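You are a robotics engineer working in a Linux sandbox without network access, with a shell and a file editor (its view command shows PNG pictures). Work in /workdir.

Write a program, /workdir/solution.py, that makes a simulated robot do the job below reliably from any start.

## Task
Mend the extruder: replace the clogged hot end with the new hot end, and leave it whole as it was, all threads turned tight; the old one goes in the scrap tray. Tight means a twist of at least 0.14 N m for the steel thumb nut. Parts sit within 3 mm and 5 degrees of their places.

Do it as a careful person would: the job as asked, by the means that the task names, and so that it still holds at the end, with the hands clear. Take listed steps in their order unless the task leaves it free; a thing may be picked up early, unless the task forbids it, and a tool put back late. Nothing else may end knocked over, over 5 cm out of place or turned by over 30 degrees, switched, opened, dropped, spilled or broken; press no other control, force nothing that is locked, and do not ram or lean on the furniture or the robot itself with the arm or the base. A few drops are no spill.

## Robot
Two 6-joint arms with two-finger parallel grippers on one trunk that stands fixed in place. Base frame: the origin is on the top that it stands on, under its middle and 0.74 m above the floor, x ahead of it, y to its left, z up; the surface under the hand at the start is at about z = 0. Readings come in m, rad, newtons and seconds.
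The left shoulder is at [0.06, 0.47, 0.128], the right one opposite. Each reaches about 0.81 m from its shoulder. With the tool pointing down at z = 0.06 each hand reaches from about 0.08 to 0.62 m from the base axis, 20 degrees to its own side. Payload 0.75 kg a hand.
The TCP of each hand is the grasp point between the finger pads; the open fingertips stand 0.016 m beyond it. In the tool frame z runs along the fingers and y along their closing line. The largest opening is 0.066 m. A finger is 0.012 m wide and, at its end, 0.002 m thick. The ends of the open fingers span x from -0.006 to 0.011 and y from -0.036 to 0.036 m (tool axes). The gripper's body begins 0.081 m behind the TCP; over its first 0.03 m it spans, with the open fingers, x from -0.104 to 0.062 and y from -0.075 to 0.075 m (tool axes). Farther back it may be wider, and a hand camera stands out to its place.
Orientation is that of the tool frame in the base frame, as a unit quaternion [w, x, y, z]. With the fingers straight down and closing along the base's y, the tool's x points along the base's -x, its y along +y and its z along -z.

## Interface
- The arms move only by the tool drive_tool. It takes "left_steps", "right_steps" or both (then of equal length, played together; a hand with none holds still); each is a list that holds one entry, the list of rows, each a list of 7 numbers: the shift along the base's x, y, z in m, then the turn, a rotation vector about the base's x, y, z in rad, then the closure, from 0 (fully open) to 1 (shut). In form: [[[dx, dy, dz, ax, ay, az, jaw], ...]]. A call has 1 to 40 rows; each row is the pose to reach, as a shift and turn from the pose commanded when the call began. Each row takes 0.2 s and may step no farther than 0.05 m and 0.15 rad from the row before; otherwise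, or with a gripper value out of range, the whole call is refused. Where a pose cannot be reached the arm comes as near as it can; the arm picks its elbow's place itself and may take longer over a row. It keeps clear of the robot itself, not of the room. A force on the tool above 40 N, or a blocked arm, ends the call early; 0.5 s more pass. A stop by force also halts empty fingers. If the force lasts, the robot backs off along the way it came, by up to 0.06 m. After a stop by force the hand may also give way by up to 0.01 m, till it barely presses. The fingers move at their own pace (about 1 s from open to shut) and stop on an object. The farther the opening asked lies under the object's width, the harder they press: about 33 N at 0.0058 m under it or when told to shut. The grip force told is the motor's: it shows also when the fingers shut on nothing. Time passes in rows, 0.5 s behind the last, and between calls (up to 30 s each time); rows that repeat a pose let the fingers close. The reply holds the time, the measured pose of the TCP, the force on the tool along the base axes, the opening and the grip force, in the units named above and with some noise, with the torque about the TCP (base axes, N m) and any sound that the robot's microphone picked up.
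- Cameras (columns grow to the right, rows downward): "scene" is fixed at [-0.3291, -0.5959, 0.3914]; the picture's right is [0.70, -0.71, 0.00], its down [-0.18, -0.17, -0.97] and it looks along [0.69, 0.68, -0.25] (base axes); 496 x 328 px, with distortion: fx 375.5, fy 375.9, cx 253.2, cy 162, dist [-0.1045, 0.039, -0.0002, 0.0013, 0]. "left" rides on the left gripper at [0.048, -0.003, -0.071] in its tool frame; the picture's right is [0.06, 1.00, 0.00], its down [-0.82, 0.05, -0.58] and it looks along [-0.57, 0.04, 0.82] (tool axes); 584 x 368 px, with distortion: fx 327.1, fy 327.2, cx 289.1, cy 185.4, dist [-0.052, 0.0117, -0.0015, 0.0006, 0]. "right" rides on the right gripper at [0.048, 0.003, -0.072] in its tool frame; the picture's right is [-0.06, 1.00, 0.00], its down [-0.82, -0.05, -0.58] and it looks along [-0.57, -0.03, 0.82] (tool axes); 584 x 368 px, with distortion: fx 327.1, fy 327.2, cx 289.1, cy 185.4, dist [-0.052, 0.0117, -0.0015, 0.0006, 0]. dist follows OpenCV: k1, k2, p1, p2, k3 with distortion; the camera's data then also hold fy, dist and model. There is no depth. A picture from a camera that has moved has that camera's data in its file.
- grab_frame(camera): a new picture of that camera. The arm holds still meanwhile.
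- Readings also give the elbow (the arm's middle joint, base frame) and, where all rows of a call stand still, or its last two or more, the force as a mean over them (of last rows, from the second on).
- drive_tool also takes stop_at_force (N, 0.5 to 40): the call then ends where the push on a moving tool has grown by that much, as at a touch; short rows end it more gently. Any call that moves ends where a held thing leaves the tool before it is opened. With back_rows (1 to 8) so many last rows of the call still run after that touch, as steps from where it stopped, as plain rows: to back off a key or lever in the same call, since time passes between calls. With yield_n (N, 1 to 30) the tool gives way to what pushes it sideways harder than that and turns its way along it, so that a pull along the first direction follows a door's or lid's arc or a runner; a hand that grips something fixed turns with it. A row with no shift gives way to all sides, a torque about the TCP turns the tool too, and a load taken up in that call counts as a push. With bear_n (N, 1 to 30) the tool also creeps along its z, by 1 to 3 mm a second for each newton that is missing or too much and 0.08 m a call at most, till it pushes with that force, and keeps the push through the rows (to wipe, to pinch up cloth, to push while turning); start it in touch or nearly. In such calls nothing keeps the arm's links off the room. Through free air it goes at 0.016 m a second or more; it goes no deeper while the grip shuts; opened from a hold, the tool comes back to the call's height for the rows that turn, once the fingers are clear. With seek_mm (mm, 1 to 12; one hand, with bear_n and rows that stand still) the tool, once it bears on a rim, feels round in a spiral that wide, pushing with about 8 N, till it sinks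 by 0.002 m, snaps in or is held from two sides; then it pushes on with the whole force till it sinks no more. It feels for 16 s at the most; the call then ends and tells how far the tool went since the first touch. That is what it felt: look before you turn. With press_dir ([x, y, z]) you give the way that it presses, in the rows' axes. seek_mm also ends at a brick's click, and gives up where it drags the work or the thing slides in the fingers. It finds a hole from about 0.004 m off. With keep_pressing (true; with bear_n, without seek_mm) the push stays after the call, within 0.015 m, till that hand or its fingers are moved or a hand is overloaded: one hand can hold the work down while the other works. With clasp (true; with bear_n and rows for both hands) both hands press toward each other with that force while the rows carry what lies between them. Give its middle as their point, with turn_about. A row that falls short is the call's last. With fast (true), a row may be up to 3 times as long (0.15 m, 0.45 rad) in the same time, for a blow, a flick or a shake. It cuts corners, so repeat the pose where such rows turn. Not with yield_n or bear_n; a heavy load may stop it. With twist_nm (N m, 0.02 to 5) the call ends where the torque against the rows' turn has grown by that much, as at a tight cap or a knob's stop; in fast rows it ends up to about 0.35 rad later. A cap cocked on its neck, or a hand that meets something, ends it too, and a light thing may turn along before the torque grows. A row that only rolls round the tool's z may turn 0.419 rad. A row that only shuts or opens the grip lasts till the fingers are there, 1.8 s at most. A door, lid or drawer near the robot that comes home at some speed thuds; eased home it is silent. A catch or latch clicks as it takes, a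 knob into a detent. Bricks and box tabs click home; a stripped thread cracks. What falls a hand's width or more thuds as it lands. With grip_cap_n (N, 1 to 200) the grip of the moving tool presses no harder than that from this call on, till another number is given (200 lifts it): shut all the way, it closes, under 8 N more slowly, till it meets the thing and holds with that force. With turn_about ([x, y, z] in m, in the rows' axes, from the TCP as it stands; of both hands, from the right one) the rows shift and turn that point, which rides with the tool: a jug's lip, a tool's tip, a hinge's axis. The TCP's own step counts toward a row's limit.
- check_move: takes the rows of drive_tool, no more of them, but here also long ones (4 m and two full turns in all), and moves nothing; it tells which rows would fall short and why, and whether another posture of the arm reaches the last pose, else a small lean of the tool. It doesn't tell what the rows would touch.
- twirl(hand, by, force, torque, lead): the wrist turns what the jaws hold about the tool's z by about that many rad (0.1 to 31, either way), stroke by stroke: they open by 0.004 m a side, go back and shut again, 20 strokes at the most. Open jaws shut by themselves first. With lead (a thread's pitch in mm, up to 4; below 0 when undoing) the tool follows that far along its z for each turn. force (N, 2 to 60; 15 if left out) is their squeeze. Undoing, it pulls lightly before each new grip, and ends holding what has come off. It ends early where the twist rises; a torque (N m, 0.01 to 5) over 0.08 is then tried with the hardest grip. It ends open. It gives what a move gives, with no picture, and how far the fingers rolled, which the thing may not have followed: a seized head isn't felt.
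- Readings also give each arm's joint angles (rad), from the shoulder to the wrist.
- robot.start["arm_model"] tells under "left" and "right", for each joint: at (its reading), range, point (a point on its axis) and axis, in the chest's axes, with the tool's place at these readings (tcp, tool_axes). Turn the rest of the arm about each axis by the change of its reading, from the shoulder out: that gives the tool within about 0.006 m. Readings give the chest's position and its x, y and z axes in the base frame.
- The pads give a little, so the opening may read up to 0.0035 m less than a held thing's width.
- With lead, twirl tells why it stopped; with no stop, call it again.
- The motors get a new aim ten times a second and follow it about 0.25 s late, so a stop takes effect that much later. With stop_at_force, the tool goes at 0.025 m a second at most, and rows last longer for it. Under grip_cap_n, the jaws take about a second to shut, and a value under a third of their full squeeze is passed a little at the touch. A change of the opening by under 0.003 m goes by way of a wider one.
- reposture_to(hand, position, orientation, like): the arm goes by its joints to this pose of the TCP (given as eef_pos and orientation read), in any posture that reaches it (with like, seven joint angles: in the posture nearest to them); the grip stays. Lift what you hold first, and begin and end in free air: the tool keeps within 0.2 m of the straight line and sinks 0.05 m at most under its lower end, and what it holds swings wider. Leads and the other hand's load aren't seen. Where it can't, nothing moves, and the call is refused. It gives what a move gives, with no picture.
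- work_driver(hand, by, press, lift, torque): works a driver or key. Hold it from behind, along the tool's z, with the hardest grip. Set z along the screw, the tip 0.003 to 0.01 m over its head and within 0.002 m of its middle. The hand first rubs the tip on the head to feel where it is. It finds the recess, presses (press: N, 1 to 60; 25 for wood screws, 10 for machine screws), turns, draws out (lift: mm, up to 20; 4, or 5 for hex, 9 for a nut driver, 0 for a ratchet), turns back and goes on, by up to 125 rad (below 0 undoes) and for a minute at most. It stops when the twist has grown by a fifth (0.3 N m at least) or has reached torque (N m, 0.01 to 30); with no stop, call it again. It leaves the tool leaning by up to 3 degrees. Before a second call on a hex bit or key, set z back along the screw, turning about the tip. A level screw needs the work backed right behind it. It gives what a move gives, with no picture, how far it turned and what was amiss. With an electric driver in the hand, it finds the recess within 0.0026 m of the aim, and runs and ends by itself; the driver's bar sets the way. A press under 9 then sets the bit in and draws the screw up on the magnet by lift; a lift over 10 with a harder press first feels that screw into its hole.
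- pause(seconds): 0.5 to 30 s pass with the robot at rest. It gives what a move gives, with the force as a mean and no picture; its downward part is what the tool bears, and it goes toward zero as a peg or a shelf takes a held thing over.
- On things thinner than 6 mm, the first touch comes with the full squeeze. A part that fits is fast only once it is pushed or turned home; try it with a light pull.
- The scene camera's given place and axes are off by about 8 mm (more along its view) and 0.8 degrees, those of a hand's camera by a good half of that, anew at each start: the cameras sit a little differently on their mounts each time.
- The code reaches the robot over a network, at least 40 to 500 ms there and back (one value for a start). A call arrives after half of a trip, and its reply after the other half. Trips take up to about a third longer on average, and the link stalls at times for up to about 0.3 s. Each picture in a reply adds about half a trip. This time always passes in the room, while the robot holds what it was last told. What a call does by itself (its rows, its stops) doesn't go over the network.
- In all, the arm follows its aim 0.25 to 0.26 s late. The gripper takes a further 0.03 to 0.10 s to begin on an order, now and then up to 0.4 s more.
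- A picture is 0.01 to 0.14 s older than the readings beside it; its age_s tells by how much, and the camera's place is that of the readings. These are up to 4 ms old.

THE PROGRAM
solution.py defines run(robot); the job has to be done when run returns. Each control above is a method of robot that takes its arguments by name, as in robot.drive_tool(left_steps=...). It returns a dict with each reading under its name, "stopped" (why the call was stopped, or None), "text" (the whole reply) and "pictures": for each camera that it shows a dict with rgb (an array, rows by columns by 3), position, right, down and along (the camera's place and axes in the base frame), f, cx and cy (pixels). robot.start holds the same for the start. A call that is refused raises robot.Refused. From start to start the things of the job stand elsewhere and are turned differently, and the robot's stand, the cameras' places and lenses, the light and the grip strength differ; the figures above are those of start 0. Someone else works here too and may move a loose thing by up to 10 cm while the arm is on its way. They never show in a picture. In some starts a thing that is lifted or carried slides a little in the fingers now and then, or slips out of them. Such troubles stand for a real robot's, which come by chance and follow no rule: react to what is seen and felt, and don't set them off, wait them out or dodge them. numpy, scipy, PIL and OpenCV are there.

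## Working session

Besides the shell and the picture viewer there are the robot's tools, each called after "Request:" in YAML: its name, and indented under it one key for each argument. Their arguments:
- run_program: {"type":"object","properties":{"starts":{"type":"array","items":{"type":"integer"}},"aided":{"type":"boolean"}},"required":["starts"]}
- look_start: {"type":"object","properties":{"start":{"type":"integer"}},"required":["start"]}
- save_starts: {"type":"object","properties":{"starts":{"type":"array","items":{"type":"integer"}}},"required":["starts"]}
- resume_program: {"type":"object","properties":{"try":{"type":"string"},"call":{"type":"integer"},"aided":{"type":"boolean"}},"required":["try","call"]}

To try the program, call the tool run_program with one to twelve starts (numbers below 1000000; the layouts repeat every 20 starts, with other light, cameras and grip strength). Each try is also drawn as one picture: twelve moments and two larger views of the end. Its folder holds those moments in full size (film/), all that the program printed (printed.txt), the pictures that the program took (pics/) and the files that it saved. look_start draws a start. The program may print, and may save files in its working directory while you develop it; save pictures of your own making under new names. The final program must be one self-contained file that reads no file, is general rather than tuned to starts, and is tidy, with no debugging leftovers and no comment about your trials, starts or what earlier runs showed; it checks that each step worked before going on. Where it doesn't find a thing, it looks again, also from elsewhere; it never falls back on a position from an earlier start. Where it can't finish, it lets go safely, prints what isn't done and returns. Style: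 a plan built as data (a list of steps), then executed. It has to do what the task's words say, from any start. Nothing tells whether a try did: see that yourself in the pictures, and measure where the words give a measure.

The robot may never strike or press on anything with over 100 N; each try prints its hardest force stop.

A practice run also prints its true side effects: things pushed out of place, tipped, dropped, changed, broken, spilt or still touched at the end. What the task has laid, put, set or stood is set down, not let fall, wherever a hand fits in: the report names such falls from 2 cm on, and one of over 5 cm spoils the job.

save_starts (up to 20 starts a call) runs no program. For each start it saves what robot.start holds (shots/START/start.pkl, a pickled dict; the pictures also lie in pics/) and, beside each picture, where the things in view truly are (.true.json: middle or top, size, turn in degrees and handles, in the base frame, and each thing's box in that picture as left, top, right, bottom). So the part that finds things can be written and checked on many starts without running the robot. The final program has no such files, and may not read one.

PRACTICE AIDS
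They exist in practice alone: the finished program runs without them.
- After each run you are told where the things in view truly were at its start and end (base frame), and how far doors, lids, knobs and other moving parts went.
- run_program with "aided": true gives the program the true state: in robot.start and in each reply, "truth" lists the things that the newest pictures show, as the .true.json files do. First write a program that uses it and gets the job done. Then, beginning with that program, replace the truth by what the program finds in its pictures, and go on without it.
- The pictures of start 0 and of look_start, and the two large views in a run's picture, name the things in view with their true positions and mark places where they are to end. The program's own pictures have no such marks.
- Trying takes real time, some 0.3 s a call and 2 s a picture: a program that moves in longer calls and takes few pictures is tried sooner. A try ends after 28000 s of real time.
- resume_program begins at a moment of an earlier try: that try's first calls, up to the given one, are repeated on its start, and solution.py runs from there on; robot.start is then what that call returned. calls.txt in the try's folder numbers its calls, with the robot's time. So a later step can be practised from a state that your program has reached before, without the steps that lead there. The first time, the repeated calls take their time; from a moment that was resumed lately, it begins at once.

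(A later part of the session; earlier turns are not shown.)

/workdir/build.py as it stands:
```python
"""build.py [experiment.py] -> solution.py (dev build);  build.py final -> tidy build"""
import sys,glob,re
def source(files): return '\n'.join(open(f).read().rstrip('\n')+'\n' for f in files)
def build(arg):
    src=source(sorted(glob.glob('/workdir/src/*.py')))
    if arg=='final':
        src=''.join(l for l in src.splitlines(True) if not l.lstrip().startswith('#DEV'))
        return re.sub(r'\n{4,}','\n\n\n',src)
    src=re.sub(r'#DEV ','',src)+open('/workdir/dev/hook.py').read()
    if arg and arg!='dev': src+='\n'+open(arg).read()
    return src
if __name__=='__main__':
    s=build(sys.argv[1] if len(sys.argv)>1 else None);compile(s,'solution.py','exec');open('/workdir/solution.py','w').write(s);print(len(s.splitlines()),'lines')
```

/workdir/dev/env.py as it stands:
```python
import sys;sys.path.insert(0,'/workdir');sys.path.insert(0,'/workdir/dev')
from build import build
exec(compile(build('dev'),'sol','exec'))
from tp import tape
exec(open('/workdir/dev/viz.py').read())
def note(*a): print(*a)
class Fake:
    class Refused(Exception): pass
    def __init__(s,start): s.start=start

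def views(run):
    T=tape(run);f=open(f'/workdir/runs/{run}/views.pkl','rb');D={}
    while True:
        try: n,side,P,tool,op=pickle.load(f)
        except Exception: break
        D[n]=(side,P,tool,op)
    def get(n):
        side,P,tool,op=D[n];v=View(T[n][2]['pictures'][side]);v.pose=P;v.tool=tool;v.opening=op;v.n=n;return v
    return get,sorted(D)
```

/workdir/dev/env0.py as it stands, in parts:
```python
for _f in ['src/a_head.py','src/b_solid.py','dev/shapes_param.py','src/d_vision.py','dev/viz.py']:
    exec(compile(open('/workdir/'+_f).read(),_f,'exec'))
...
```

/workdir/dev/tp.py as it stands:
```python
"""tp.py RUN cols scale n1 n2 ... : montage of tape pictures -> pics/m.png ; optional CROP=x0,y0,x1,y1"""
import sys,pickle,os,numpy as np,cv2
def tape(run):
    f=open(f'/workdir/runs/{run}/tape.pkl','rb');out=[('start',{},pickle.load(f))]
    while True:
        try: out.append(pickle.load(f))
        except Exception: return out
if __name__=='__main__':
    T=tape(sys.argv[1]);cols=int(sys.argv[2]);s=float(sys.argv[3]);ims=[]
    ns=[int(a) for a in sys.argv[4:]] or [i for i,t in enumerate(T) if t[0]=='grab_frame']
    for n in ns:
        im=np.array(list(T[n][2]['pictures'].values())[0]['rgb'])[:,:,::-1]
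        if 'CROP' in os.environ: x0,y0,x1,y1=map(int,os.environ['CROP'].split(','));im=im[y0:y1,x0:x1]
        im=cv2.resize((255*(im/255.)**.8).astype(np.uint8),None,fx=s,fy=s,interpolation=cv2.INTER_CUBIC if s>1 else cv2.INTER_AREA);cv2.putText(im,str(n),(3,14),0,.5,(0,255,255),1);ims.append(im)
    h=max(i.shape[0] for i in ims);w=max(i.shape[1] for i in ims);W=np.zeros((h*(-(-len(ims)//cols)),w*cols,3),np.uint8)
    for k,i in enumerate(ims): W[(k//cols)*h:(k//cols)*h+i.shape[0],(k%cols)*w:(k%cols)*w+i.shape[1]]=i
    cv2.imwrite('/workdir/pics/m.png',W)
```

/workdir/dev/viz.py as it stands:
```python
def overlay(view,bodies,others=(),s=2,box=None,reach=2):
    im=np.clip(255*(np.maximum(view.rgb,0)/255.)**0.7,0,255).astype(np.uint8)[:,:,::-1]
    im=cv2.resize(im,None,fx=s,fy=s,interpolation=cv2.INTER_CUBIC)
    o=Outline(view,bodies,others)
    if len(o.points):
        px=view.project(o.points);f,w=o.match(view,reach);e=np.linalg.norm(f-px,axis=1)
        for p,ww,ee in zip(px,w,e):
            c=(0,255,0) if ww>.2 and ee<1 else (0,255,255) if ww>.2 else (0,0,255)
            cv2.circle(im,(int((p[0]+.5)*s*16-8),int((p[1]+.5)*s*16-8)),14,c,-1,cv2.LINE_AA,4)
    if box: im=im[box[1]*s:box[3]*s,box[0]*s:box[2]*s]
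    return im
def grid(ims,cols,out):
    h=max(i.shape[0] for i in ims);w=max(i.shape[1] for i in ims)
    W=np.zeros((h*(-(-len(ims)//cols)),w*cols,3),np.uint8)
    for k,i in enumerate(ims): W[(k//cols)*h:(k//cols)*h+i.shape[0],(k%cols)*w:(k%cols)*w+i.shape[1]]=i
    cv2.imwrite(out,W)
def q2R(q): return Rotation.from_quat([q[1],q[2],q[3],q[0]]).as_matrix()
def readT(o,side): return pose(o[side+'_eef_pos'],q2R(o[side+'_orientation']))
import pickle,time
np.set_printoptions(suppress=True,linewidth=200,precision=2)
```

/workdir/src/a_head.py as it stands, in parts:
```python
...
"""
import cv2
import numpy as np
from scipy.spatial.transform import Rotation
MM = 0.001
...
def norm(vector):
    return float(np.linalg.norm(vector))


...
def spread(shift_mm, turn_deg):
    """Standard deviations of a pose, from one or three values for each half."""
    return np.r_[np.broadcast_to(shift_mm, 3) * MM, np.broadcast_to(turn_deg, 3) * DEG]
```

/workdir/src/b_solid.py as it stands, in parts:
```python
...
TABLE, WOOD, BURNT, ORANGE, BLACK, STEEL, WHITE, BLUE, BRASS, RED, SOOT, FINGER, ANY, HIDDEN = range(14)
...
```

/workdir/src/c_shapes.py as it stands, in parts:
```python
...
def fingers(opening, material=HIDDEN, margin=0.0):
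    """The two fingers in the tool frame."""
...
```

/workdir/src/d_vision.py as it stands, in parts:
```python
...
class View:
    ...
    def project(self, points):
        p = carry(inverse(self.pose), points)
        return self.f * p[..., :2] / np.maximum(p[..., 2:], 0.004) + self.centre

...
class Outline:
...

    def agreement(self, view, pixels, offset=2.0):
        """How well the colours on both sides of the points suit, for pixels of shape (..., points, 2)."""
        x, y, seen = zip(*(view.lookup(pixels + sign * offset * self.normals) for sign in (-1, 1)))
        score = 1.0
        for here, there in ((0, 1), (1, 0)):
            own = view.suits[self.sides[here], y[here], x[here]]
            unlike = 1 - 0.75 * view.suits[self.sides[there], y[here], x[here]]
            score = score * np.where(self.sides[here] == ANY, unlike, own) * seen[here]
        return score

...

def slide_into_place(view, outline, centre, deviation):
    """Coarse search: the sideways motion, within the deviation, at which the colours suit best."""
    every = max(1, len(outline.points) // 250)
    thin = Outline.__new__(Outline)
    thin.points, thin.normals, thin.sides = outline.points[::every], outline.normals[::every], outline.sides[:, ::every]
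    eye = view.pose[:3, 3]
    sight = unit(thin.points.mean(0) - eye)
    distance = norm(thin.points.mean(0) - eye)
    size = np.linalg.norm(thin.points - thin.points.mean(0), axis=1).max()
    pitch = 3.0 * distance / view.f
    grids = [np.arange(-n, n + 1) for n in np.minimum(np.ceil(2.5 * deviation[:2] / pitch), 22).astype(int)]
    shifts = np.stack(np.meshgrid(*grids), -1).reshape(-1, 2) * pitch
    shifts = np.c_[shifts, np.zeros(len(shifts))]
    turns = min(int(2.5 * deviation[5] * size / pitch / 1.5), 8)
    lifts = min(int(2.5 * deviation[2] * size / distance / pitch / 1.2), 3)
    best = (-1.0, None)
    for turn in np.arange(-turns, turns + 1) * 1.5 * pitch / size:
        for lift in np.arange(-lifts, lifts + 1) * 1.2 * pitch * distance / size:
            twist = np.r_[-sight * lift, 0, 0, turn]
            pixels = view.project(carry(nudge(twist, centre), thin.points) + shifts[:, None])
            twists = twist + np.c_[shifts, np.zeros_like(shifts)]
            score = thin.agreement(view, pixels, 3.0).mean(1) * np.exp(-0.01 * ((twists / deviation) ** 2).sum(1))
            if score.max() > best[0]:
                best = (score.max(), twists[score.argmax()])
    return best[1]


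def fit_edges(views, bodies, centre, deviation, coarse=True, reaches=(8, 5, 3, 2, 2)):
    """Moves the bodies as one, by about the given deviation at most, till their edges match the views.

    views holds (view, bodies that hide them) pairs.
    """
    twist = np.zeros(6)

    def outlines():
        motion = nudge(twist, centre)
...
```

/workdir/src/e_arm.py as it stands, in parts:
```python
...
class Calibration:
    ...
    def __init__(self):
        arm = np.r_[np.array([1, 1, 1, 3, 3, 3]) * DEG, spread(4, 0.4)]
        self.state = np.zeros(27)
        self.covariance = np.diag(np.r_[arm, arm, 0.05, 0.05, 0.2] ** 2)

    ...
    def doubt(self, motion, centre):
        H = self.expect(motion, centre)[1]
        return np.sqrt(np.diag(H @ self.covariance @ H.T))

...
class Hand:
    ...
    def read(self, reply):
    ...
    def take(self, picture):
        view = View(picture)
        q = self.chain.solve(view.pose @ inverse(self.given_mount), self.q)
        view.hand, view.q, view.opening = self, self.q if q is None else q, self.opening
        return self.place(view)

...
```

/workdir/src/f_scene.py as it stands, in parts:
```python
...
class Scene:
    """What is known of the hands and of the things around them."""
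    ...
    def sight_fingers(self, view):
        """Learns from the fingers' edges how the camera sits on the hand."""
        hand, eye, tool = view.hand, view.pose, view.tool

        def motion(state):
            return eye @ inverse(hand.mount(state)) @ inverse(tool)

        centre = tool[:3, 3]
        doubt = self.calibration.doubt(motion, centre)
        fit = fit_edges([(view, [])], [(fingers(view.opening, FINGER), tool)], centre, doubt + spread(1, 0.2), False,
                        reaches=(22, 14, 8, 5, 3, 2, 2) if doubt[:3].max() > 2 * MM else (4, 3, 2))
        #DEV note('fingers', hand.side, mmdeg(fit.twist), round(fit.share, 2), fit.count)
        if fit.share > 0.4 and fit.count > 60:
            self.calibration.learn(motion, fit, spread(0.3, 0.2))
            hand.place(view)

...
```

View /workdir/runs/011_start16/film.png

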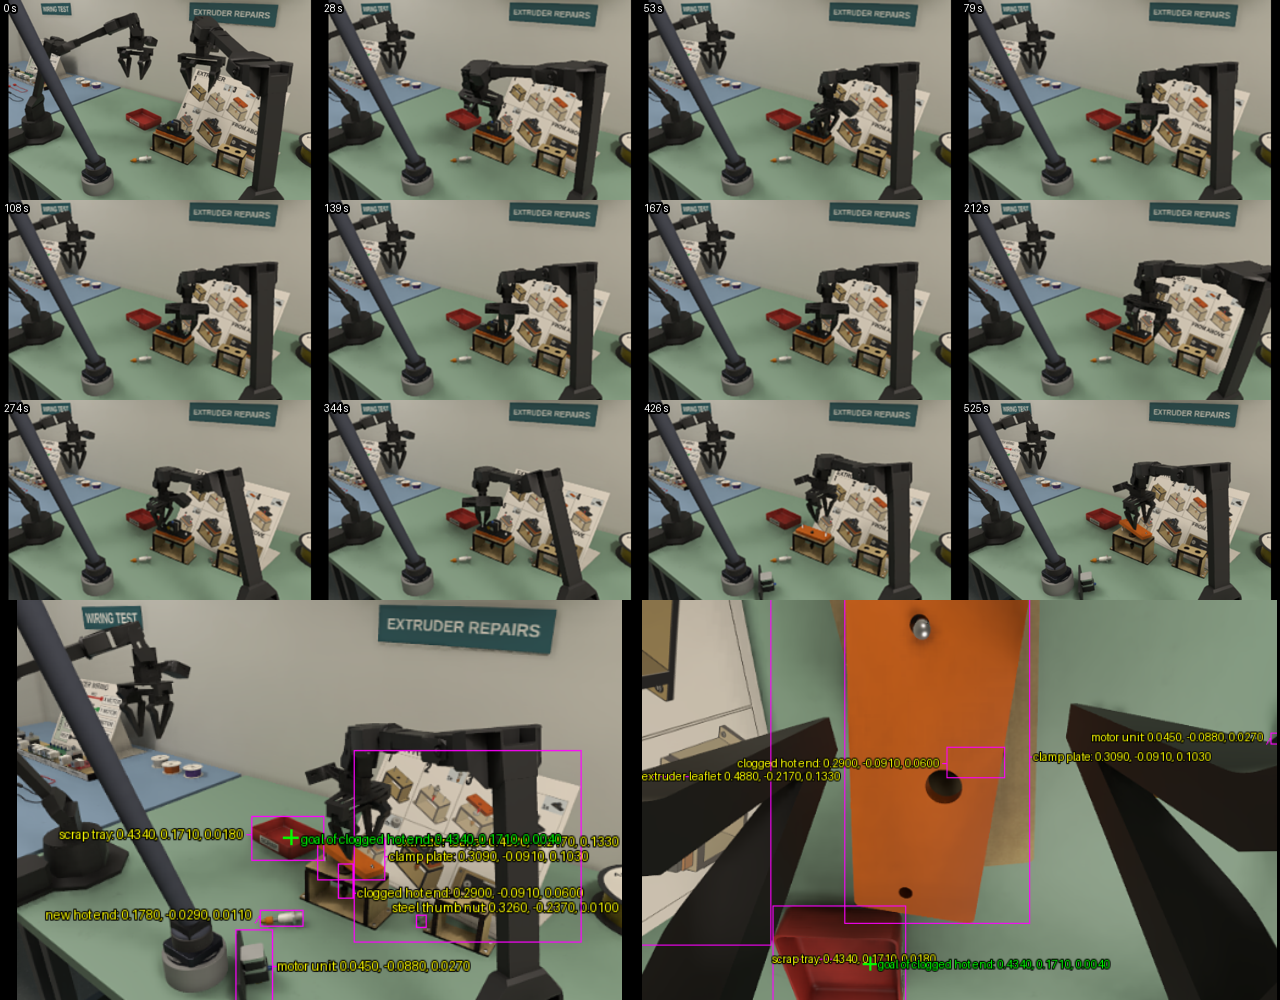

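```bash
cd /workdir && grep "^fingers\|^stand\|knob" runs/011_start16/log.txt | head -19 | cut -c1-150; sed -n '/#55 /,$p' runs/011_start16/log.txt | grep -v "settle \|^gripped\|^spun" | awk '!/drive r/ || /stopped|sound|heard|reach/' | cut -c1-150 | head -70; python dev/tp.py 011_start16 4 0.58 $(grep "pic right" runs/011_start16/log.txt | sed -n '9,32p' | sed 's/ #//;s/ pic.*//')
```

```text
fingers right [ 0.87  1.06  0.83  0.26  0.17 -0.06] 0.21 73
  knob [ 0.26 -0.1   0.14] 7.8 0.0 [10.13 -3.43 -8.04  0.62  0.56 -3.43] 0.82 305
stand right [ 1.2  -0.9  -8.51  0.64  0.7   0.04] sd [0.42 0.19 0.58 0.22 0.31 0.23] 0.82 302
fingers right [-6.03 -2.36  3.85  0.05  0.54 -0.04] 0.46 168
stand right [ 3.8  10.86 -0.47 -0.04  0.04 -0.05] sd [0.09 0.08 0.23 0.13 0.13 0.07] 0.78 497
fingers right [-0.04 -0.11 -0.16 -0.25  0.1   0.04] 0.49 178
stand right [ 0.6  -0.93  0.24  0.15 -0.47 -0.02] sd [0.08 0.12 0.23 0.13 0.12 0.1 ] 0.83 385
fingers right [ 0.01  0.05 -0.17 -0.14 -0.01 -0.04] 0.46 168
stand right [-0.07 -1.61  0.16  0.05 -0.01 -0.03] sd [0.07 0.11 0.26 0.17 0.11 0.09] 0.78 376
fingers right [ 0.03 -0.16 -0.14  0.03  0.12 -0.01] 0.47 171
stand right [ 5.01  0.99  0.06  0.02  0.03 -0.66] sd [0.11 0.08 0.15 0.17 0.24 0.14] 0.73 456
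fingers right [-0.01 -0.27 -0.21 -0.06  0.1   0.06] 0.45 162
stand right [-5.89  5.04  0.44  0.02  0.21  0.91] sd [0.08 0.09 0.23 0.14 0.15 0.09] 0.7 447
fingers right [-0.28 -0.19 -0.16  0.05  0.12  0.02] 0.49 177
stand right [ 0.22 -2.76 -1.21 -0.15  0.23 -0.23] sd [0.09 0.08 0.2  0.13 0.1  0.09] 0.8 342
fingers right [-0.13 -0.3  -0.02 -0.03  0.11  0.03] 0.42 150
stand right [ 0.19  0.22 -0.29  0.04 -0.04 -0.04] sd [0.05 0.06 0.13 0.1  0.1  0.05] 0.76 616
stand right [1.89 0.72 0.44 0.43 0.09 0.04] sd [0.12 0.12 0.22 0.22 0.12 0.15] 0.83 406
stand right [ 0.23 -0.78 -0.01 -0.07  0.18  0.04] sd [0.08 0.05 0.18 0.12 0.11 0.09] 0.75 436
lean -7.101251857822676 [   3.78  -51.79  110.6     0.36   -1.02 -148.25]
lean -7.1122248121366916 [   1.68  -53.75  107.78   -0.42   -1.45 -148.71]
lean -7.108971576430589 [   1.84  -53.35  108.49   -0.11   -1.47 -148.72]
lean -7.107281030252987 [   2.4   -53.18  108.99   -0.27   -1.46 -148.72]
lean -7.1124341211709625 [   1.89  -53.58  109.39   -0.27   -1.46 -148.72]
go right [  2.53 -55.63 135.37] err [-2.82 -3.55 11.83 -0.45  0.38  1.06]
 #87 pic right
in hand [ 2.62 -0.09 18.35 -0.32  0.33 -0.  ] 0.08 7 [0.72 1.04 1.49 2.47 2.88 2.99]
go right [  5.34 -52.09 158.54] err [-0.62 -0.02  6.67  0.76 -0.57 -0.12]
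go right [-50. -52. 172.] err [ 2.11  0.24 -1.07  0.5  -1.38  0.04]
go right [ -90.   -100.    173.07] err [-1.23  2.03 -1.31 -0.58  0.18  0.39]
go right [ -90.   -100.     22.35] err [ 2.14  0.43  0.59  0.05 -0.16 -0.6 ]
put 7.439067394587081
go right [ -90.   -100.     53.35] err [-0.47 -0.48 -1.76 -0.26  0.22 -0.09]
 #97 pic right
go right [-115.   -100.     78.35] err [-1.16 -0.57  0.21  0.07 -0.07  0.04]
 #99 pic right
go right [ -90. -100.  180.] err [-1.21 -1.34  0.06  0.33  0.04  0.53]
go right [  1.27  49.5  139.  ] err [ 2.59 -1.21  5.3   0.1   0.78  0.09]
 #103 pic right
stand right [ 0.23 -0.78 -0.01 -0.07  0.18  0.04] sd [0.08 0.05 0.18 0.12 0.11 0.09] 0.75 436
go right [  1.26  49.51 116.  ] err [-1.09 -0.64 -4.99 -0.48  0.46 -0.41]
 #112 245s drive r 4  F [-2.1, -3.1, -1.3] Tz 0.01 w 0.0259 0.0 stopped in row 3 (right hand): the force on the tool passed its limit at 42 N (the rea
lean -7.200755199843811 [   5.23   52.65  108.09    1.09   -1.48 -141.43]
lean -7.205470175484008 [   3.8    55.08  110.48    1.27   -0.73 -141.21]
lean -7.209992589807201 [   3.32   51.12  107.48    0.33   -1.9  -142.04]
lean -7.205591738268235 [   2.33   50.54  107.26   -0.11   -1.74 -142.14]
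lean -7.205857502787794 [   3.11   51.34  107.46   -0.11   -1.58 -142.03]
lean -7.2057117936764055 [   2.72   50.64  107.56   -0.12   -1.73 -141.89]
go right [  3.02  50.77 133.4 ] err [ 0.53  1.05 12.46  1.11 -0.53  0.34]
 #174 pic right
in hand [ 3.23  0.9  18.33  0.07 -0.47  0.12] 0.04 4 [1.2  1.06 1.84 2.8  2.86 2.96]
go right [  2.49  49.72 155.94] err [ 3.06 -0.21 17.89  2.21 -1.39  0.05]
go right [-50.  52. 172.] err [ 1.08 -0.15  7.39  1.66 -2.09 -0.21]
go right [ -90.   -135.    164.61] err [-0.38  3.89 -5.47 -0.75  0.52 -0.39]
go right [ -90.   -135.     22.33] err [ 5.18  3.18  0.66  0.06 -0.43 -0.41]
put 7.143156177765732
go right [ -90.   -135.     53.33] err [-1.76 -1.12 -1.47 -0.23  0.32 -0.11]
 #184 pic right
go right [-115.   -135.     78.33] err [-0.86  0.51  0.34 -0.01  0.04  0.38]
 #186 pic right
go right [ -90. -135.  180.] err [-1.85 -3.63  1.29  0.04  0.17  0.43]
go right [-15. -52. 165.] err [ 1.74  0.07  4.37  0.95 -0.36  0.1 ]
 #189 pic right
stand right [-1.53 -0.47 -0.25  0.21 -0.78  0.05] sd [0.06 0.09 0.16 0.09 0.18 0.05] 0.7 499
 #190 416s drive r 7  F [0.2, -1.0, 5.6] Tz 0.16 w 0.0646 0.0 stopped in row 3 (right hand): the force on the tool passed its limit at 46 N (the readi
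go right [-15.  52. 165.] err [-9.32 88.02 -0.38  4.27 -1.96 -1.52]
 #191 pic right
stand right [-0.27  0.49  1.25 -0.96  1.49 -0.25] sd [0.06 0.08 0.15 0.16 0.16 0.09] 0.64 316
go right [-30.   0. 185.] err [-21.77  19.61   2.93   1.17   2.04   3.65]
 #193 pic right
stand right [ 0.38 -0.42 -0.66 -0.01  0.08 -0.08] sd [0.13 0.35 0.29 0.66 0.61 0.22] 0.24 113
go right [-55.   0. 165.] err [ 24.9  -20.99  -0.93  -2.54  -0.66  -3.58]
 #195 pic right
stand right [ 3.27  1.51  0.96  0.13 -0.4  -0.46] sd [0.18 0.13 0.28 0.17 0.25 0.17] 0.6 384
go right [  0. -30. 175.] err [ 1.41  0.75  0.32  0.96 -2.8   0.23]
 #197 pic right
stand right [-3.29 -1.12 -0.79 -0.04 -0.22  0.3 ] sd [0.2  0.86 0.36 0.45 0.6  0.12] 0.28 119
go right [  8.   -0.7 165. ] err [-0.03 -0.98  1.38 -1.05  2.41 -0.11]
go right [  8.   -0.7 135. ] err [ 0.67  1.34 -1.53  0.   -0.18 -0.07]
settled [-0.44  0.03  0.09 -0.22 -0.05 -0.07]
motor [  8.53  -0.64 135.11   0.22   0.05   0.07]
 #203 pic right
go right [  8.   -0.7 165. ] err [-0.73 -1.15  1.67  0.01 -0.05 -0.14]
 #205 pic right
go right [-160.    -90.    163.33] err [-1.54 -1.24 -6.69 -0.79  0.8   0.51]
go right [-160.    -90.     47.11] err [ 1.63  5.79  0.63  0.77 -0.02 -0.1 ]
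put -1.150051730619314
go right [-160.    -90.     78.11] err [-0.28 -1.57 -0.6  -0.48  0.04 -0.19]
 #213 pic right
```

View /workdir/pics/m.png

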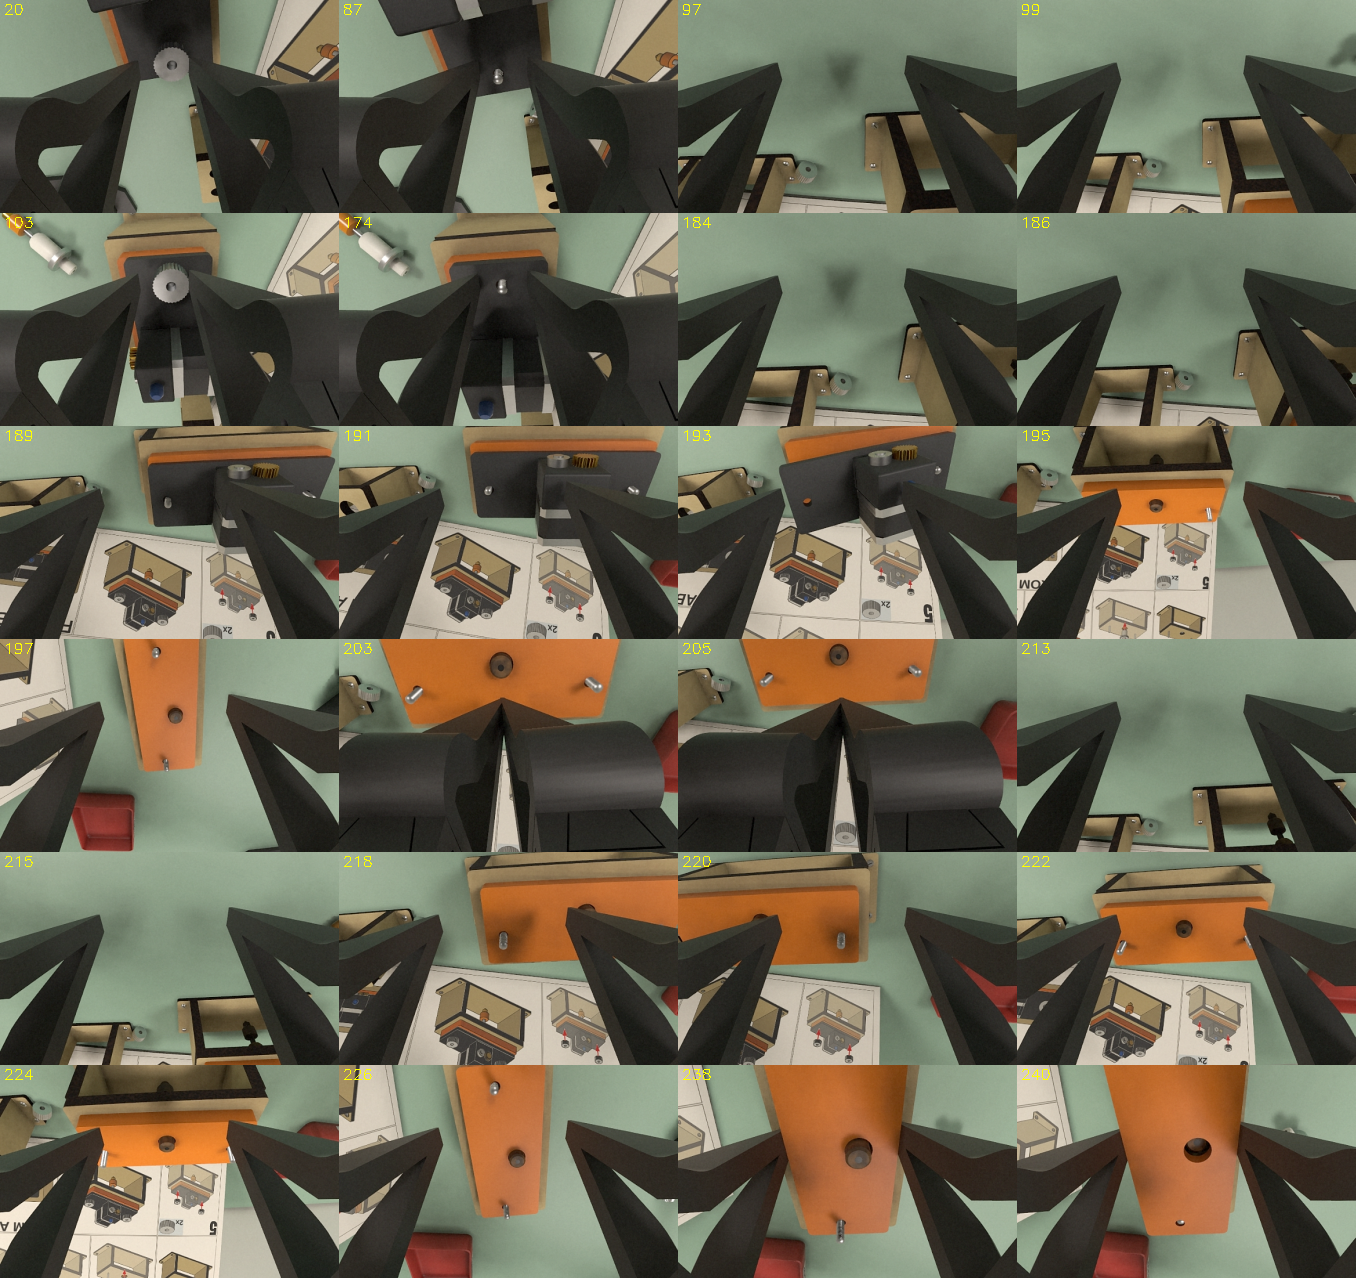

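```bash
cd /workdir && cat > dev/a5.py <<'E'
exec(open('dev/env.py').read())
get,ns=views('011_start16');ims=[]
for n in (5,17):
    v=get(n);ims.append(overlay(v,[(fingers(v.opening,FINGER),v.tool)],s=1,reach=3))
    print([v.tint[y,x].round(2) for x,y in[(100,170),(170,150),(150,250),(500,160),(450,150),(470,250)]])
grid(ims,2,'pics/m.png')
E
OMP_NUM_THREADS=1 python dev/a5.py
```

```text
[array([-1.23,  0.12,  0.08], dtype=float32), array([-1.14,  0.15,  0.08], dtype=float32), array([-1.29,  0.14,  0.06], dtype=float32), array([-1.24,  0.17,  0.04], dtype=float32), array([-1.19,  0.17,  0.04], dtype=float32), array([-1.25,  0.2 ,  0.04], dtype=float32)]
[array([-1.33,  0.16,  0.04], dtype=float32), array([-1.28,  0.17,  0.06], dtype=float32), array([-1.32,  0.2 ,  0.07], dtype=float32), array([-1.33,  0.17,  0.02], dtype=float32), array([-1.24,  0.15,  0.04], dtype=float32), array([-1.33,  0.22,  0.08], dtype=float32)]
```

View /workdir/pics/m.png

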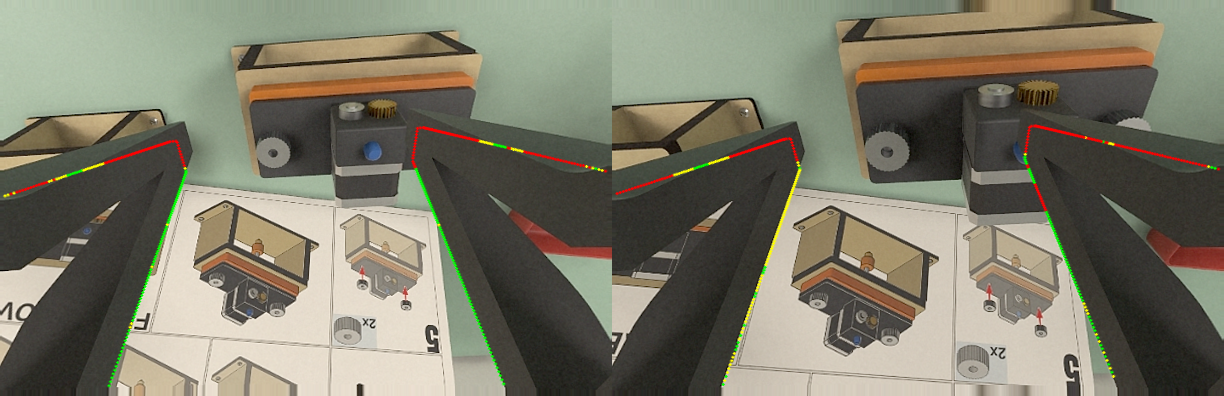

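```bash
cd /workdir && python - <<'E'
s=open('src/d_vision.py').read()
a=s.index('def slide_into_place');b=s.index('def fit_edges')
s=s[:a]+'''def slide_into_place(view, outline, centre, deviation):
    """Coarse search: breeds twists, within the deviation, till the colours beside the edges suit best."""
    outline = outline.thinned(160)
    arms = outline.points - centre

    def drawn(twists):
        return view.project(outline.points + twists[:, None, :3] + np.cross(twists[:, None, 3:], arms))

    gain = np.linalg.norm(drawn(np.eye(6) * 1e-4) - drawn(np.zeros((1, 6))), axis=2).mean(1) / 1e-4
    random = np.random.default_rng(0)
    kept = np.zeros((1, 6))
    twists = random.normal(size=(1500, 6)) * deviation * 1.2
    for offset in np.geomspace(np.clip((gain * deviation).max() / 2, 3, 9), 2.5, 5):
        twists = np.vstack([kept, twists])
        pixels = drawn(twists)
        score = (outline.agreement(view, pixels, offset) + outline.agreement(view, pixels, 2.5)).mean(1)
        kept = twists[np.argsort(-score * np.exp(-0.01 * ((twists / deviation) ** 2).sum(1)))[:20]]
        twists = np.repeat(kept, 20, 0) + random.normal(size=(400, 6)) * np.minimum(0.5 * offset / gain, 0.4 * deviation)
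    return kept[0]


'''+s[b:]
s=s.replace('''    def agreement(self''','''    def thinned(self, count):
        thin, every = copy(self), max(1, len(self.points) // count)
        thin.points, thin.normals, thin.sides = self.points[::every], self.normals[::every], self.sides[:, ::every]
        return thin

    def agreement(self''')
open('src/d_vision.py','w').write(s)
s=open('src/a_head.py').read()
s=s.replace("import cv2\n","from copy import copy\n\nimport cv2\n")
open('src/a_head.py','w').write(s)
s=open('src/f_scene.py').read()
s=s.replace('''doubt + spread(1, 0.2), False,
                        reaches=(22, 14, 8, 5, 3, 2, 2) if doubt[:3].max() > 2 * MM else (4, 3, 2))''','''doubt + spread(1, 0.2),
                        doubt[:3].max() > MM)''').replace("fit.share > 0.4 and fit.count > 60","fit.share > 0.7 and fit.count > 200")
open('src/f_scene.py','w').write(s)
s=open('src/e_arm.py').read()
s=s.replace("spread(4, 0.4)]","spread(4.5, 0.45)]")
open('src/e_arm.py','w').write(s)
E
cat > dev/a6.py <<'E'
exec(open('dev/env.py').read())
for i in range(20):
    s=pickle.load(open(f'shots/{i}/start.pkl','rb'));sc=Scene(Fake(s));t=time.time()
    for h in sc.hands:
        v=h.take(s['pictures'][h.side]);note=lambda *a:print(i,*a[1:],end=' | ');sc.sight_fingers(v)
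    print(round(time.time()-t,1))
E
OMP_NUM_THREADS=1 python dev/a6.py
```

```text
0 right [-2.59  0.39  3.12  0.43  0.21  0.11] 0.97 351 | 0 left [-2.68 -1.07  3.57 -0.19  0.17  0.22] 0.96 356 | 0.9
1 right [ 2.29 -3.16 -7.66 -0.23 -0.1   0.31] 0.96 286 | 1 left [ 6.71  3.84 -1.21 -0.11 -0.18 -0.47] 0.97 318 | 0.8
2 right [-4.77 -0.64  2.74  0.01 -0.41 -0.02] 0.96 354 | 2 left [-1.83  0.05  1.4  -0.09 -0.09  0.04] 0.93 333 | 0.8
3 right [-3.69  0.83 -2.77  0.03  0.41  0.08] 0.91 305 | 3 left [-3.46  3.16  4.45 -0.04  0.18 -0.25] 1.0 368 | 0.8
4 right [-1.38  0.91 -4.24 -0.09  0.29 -0.03] 0.9 294 | 4 left [-1.56 -2.55 -0.84 -0.24  0.01  0.18] 0.99 342 | 0.8
5 right [ 3.57 -0.71 -0.3   0.26  0.25 -0.12] 0.95 322 | 5 left [ 3.48  1.03 -4.79 -0.01  0.09 -0.36] 0.94 300 | 0.8
6 right [ 6.91 -2.35  2.2   0.2   0.03 -0.16] 0.97 328 | 6 left [-1.83 -0.23  3.85  0.1   0.43 -0.14] 0.93 337 | 0.8
7 right [  4.54  -4.66 -11.43   0.3    0.78  -0.09] 0.96 271 | 7 left [-3.45 -2.46 -1.79  0.29  0.65 -0.68] 0.95 327 | 0.8
8 right [-1.15 -0.12 -3.91 -0.07  0.07 -0.08] 0.8 261 | 8 left [ 0.41 -0.05 -3.12 -0.18  0.69  0.06] 0.97 328 | 0.8
9 right [ 6.16  0.09 -7.45  0.86  0.28  0.34] 0.89 267 | 9 left [ 3.27  0.8  -3.15 -0.21 -0.16 -0.18] 0.97 321 | 0.8
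10 right [ 0.41  1.52  5.87 -0.16  0.12  0.16] 0.91 330 | 10 left [-6.37  1.43  5.66  0.28 -0.1  -0.49] 0.99 376 | 0.8
11 right [-3.88 -2.71 -0.6   0.11 -0.04  0.37] 0.98 341 | 11 left [ 3.91  3.79 -0.6  -0.31  0.26 -0.23] 1.0 340 | 0.8
12 right [ 4.5  -2.   -3.96  0.25  0.31  0.13] 0.95 302 | 12 left [-1.18 -4.14 -2.91  0.01  0.2  -0.23] 0.99 331 | 0.8
13 right [ 4.36 -1.68 -3.7   0.06 -0.17 -0.22] 0.9 291 | 13 left [-5.09 -7.75  2.66 -0.57 -0.08 -0.16] 0.98 364 | 0.8
14 right [-3.27  3.3   4.74  0.36 -0.27  0.45] 0.88 326 | 14 left [ 3.39 -5.59 -0.13  0.18  0.08 -0.33] 0.98 335 | 0.8
15 right [-3.65 -0.76 -5.79  0.12  0.28  0.28] 0.96 312 | 15 left [-2.16  4.26  0.39 -0.2   0.49 -0.12] 0.95 338 | 0.8
16 right [-7.9  -2.49 -7.06  0.04  0.68 -0.22] 0.91 293 | 16 left [ 2.79 -7.42 -6.26 -0.34  0.18 -0.13] 0.92 288 | 0.8
17 right [-6.32  4.58 -1.17 -0.6  -0.06  0.34] 0.95 334 | 17 left [ 3.45 -0.89 -8.01 -0.3  -0.31  0.77] 0.96 290 | 0.8
18 right [-3.19 -4.23 -6.2   0.09  0.23  0.08] 0.96 302 | 18 left [ 5.32 -3.1  -5.81 -0.14  0.28 -0.58] 0.99 312 | 0.7
19 right [ 3.33 -2.06 -2.47 -0.19  0.29  0.2 ] 0.97 321 | 19 left [-0.38 -0.59 -5.55 -0.64  0.43 -0.25] 0.93 299 | 0.8
```

```bash
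cd /workdir && ls && wc -l src/*.py dev/*.py && cat build.py
```

```text
build.py
dev
lay.py
pics
runs
shots
solution.py
src
start0
   88 src/a_head.py
   65 src/b_solid.py
   63 src/c_shapes.py
  219 src/d_vision.py
  263 src/e_arm.py
  100 src/f_scene.py
    9 dev/a1.py
   14 dev/a2.py
   15 dev/a3.py
   17 dev/a4.py
    6 dev/a5.py
    6 dev/a6.py
   27 dev/ba.py
   35 dev/base.py
   31 dev/cam.py
   19 dev/env.py
    4 dev/env0.py
   34 dev/hook.py
   27 dev/kin.py
   13 dev/mont.py
   12 dev/plot.py
   42 dev/shapes_param.py
   13 dev/t1.py
   21 dev/t2.py
   22 dev/t3.py
   45 dev/t4.py
   39 dev/t5.py
   17 dev/tp.py
   20 dev/viz.py
  107 dev/x.py
   51 dev/x1.py
   11 dev/x2.py
   56 dev/x_common.py
 1511 total
"""build.py [experiment.py] -> solution.py (dev build);  build.py final -> tidy build"""
import sys,glob,re
def source(files): return '\n'.join(open(f).read().rstrip('\n')+'\n' for f in files)
def build(arg):
    src=source(sorted(glob.glob('/workdir/src/*.py')))
    if arg=='final':
        src=''.join(l for l in src.splitlines(True) if not l.lstrip().startswith('#DEV'))
        return re.sub(r'\n{4,}','\n\n\n',src)
    src=re.sub(r'#DEV ','',src)+open('/workdir/dev/hook.py').read()
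    if arg and arg!='dev': src+='\n'+open(arg).read()
    return src
if __name__=='__main__':
    s=build(sys.argv[1] if len(sys.argv)>1 else None);compile(s,'solution.py','exec');open('/workdir/solution.py','w').write(s);print(len(s.splitlines()),'lines')
```

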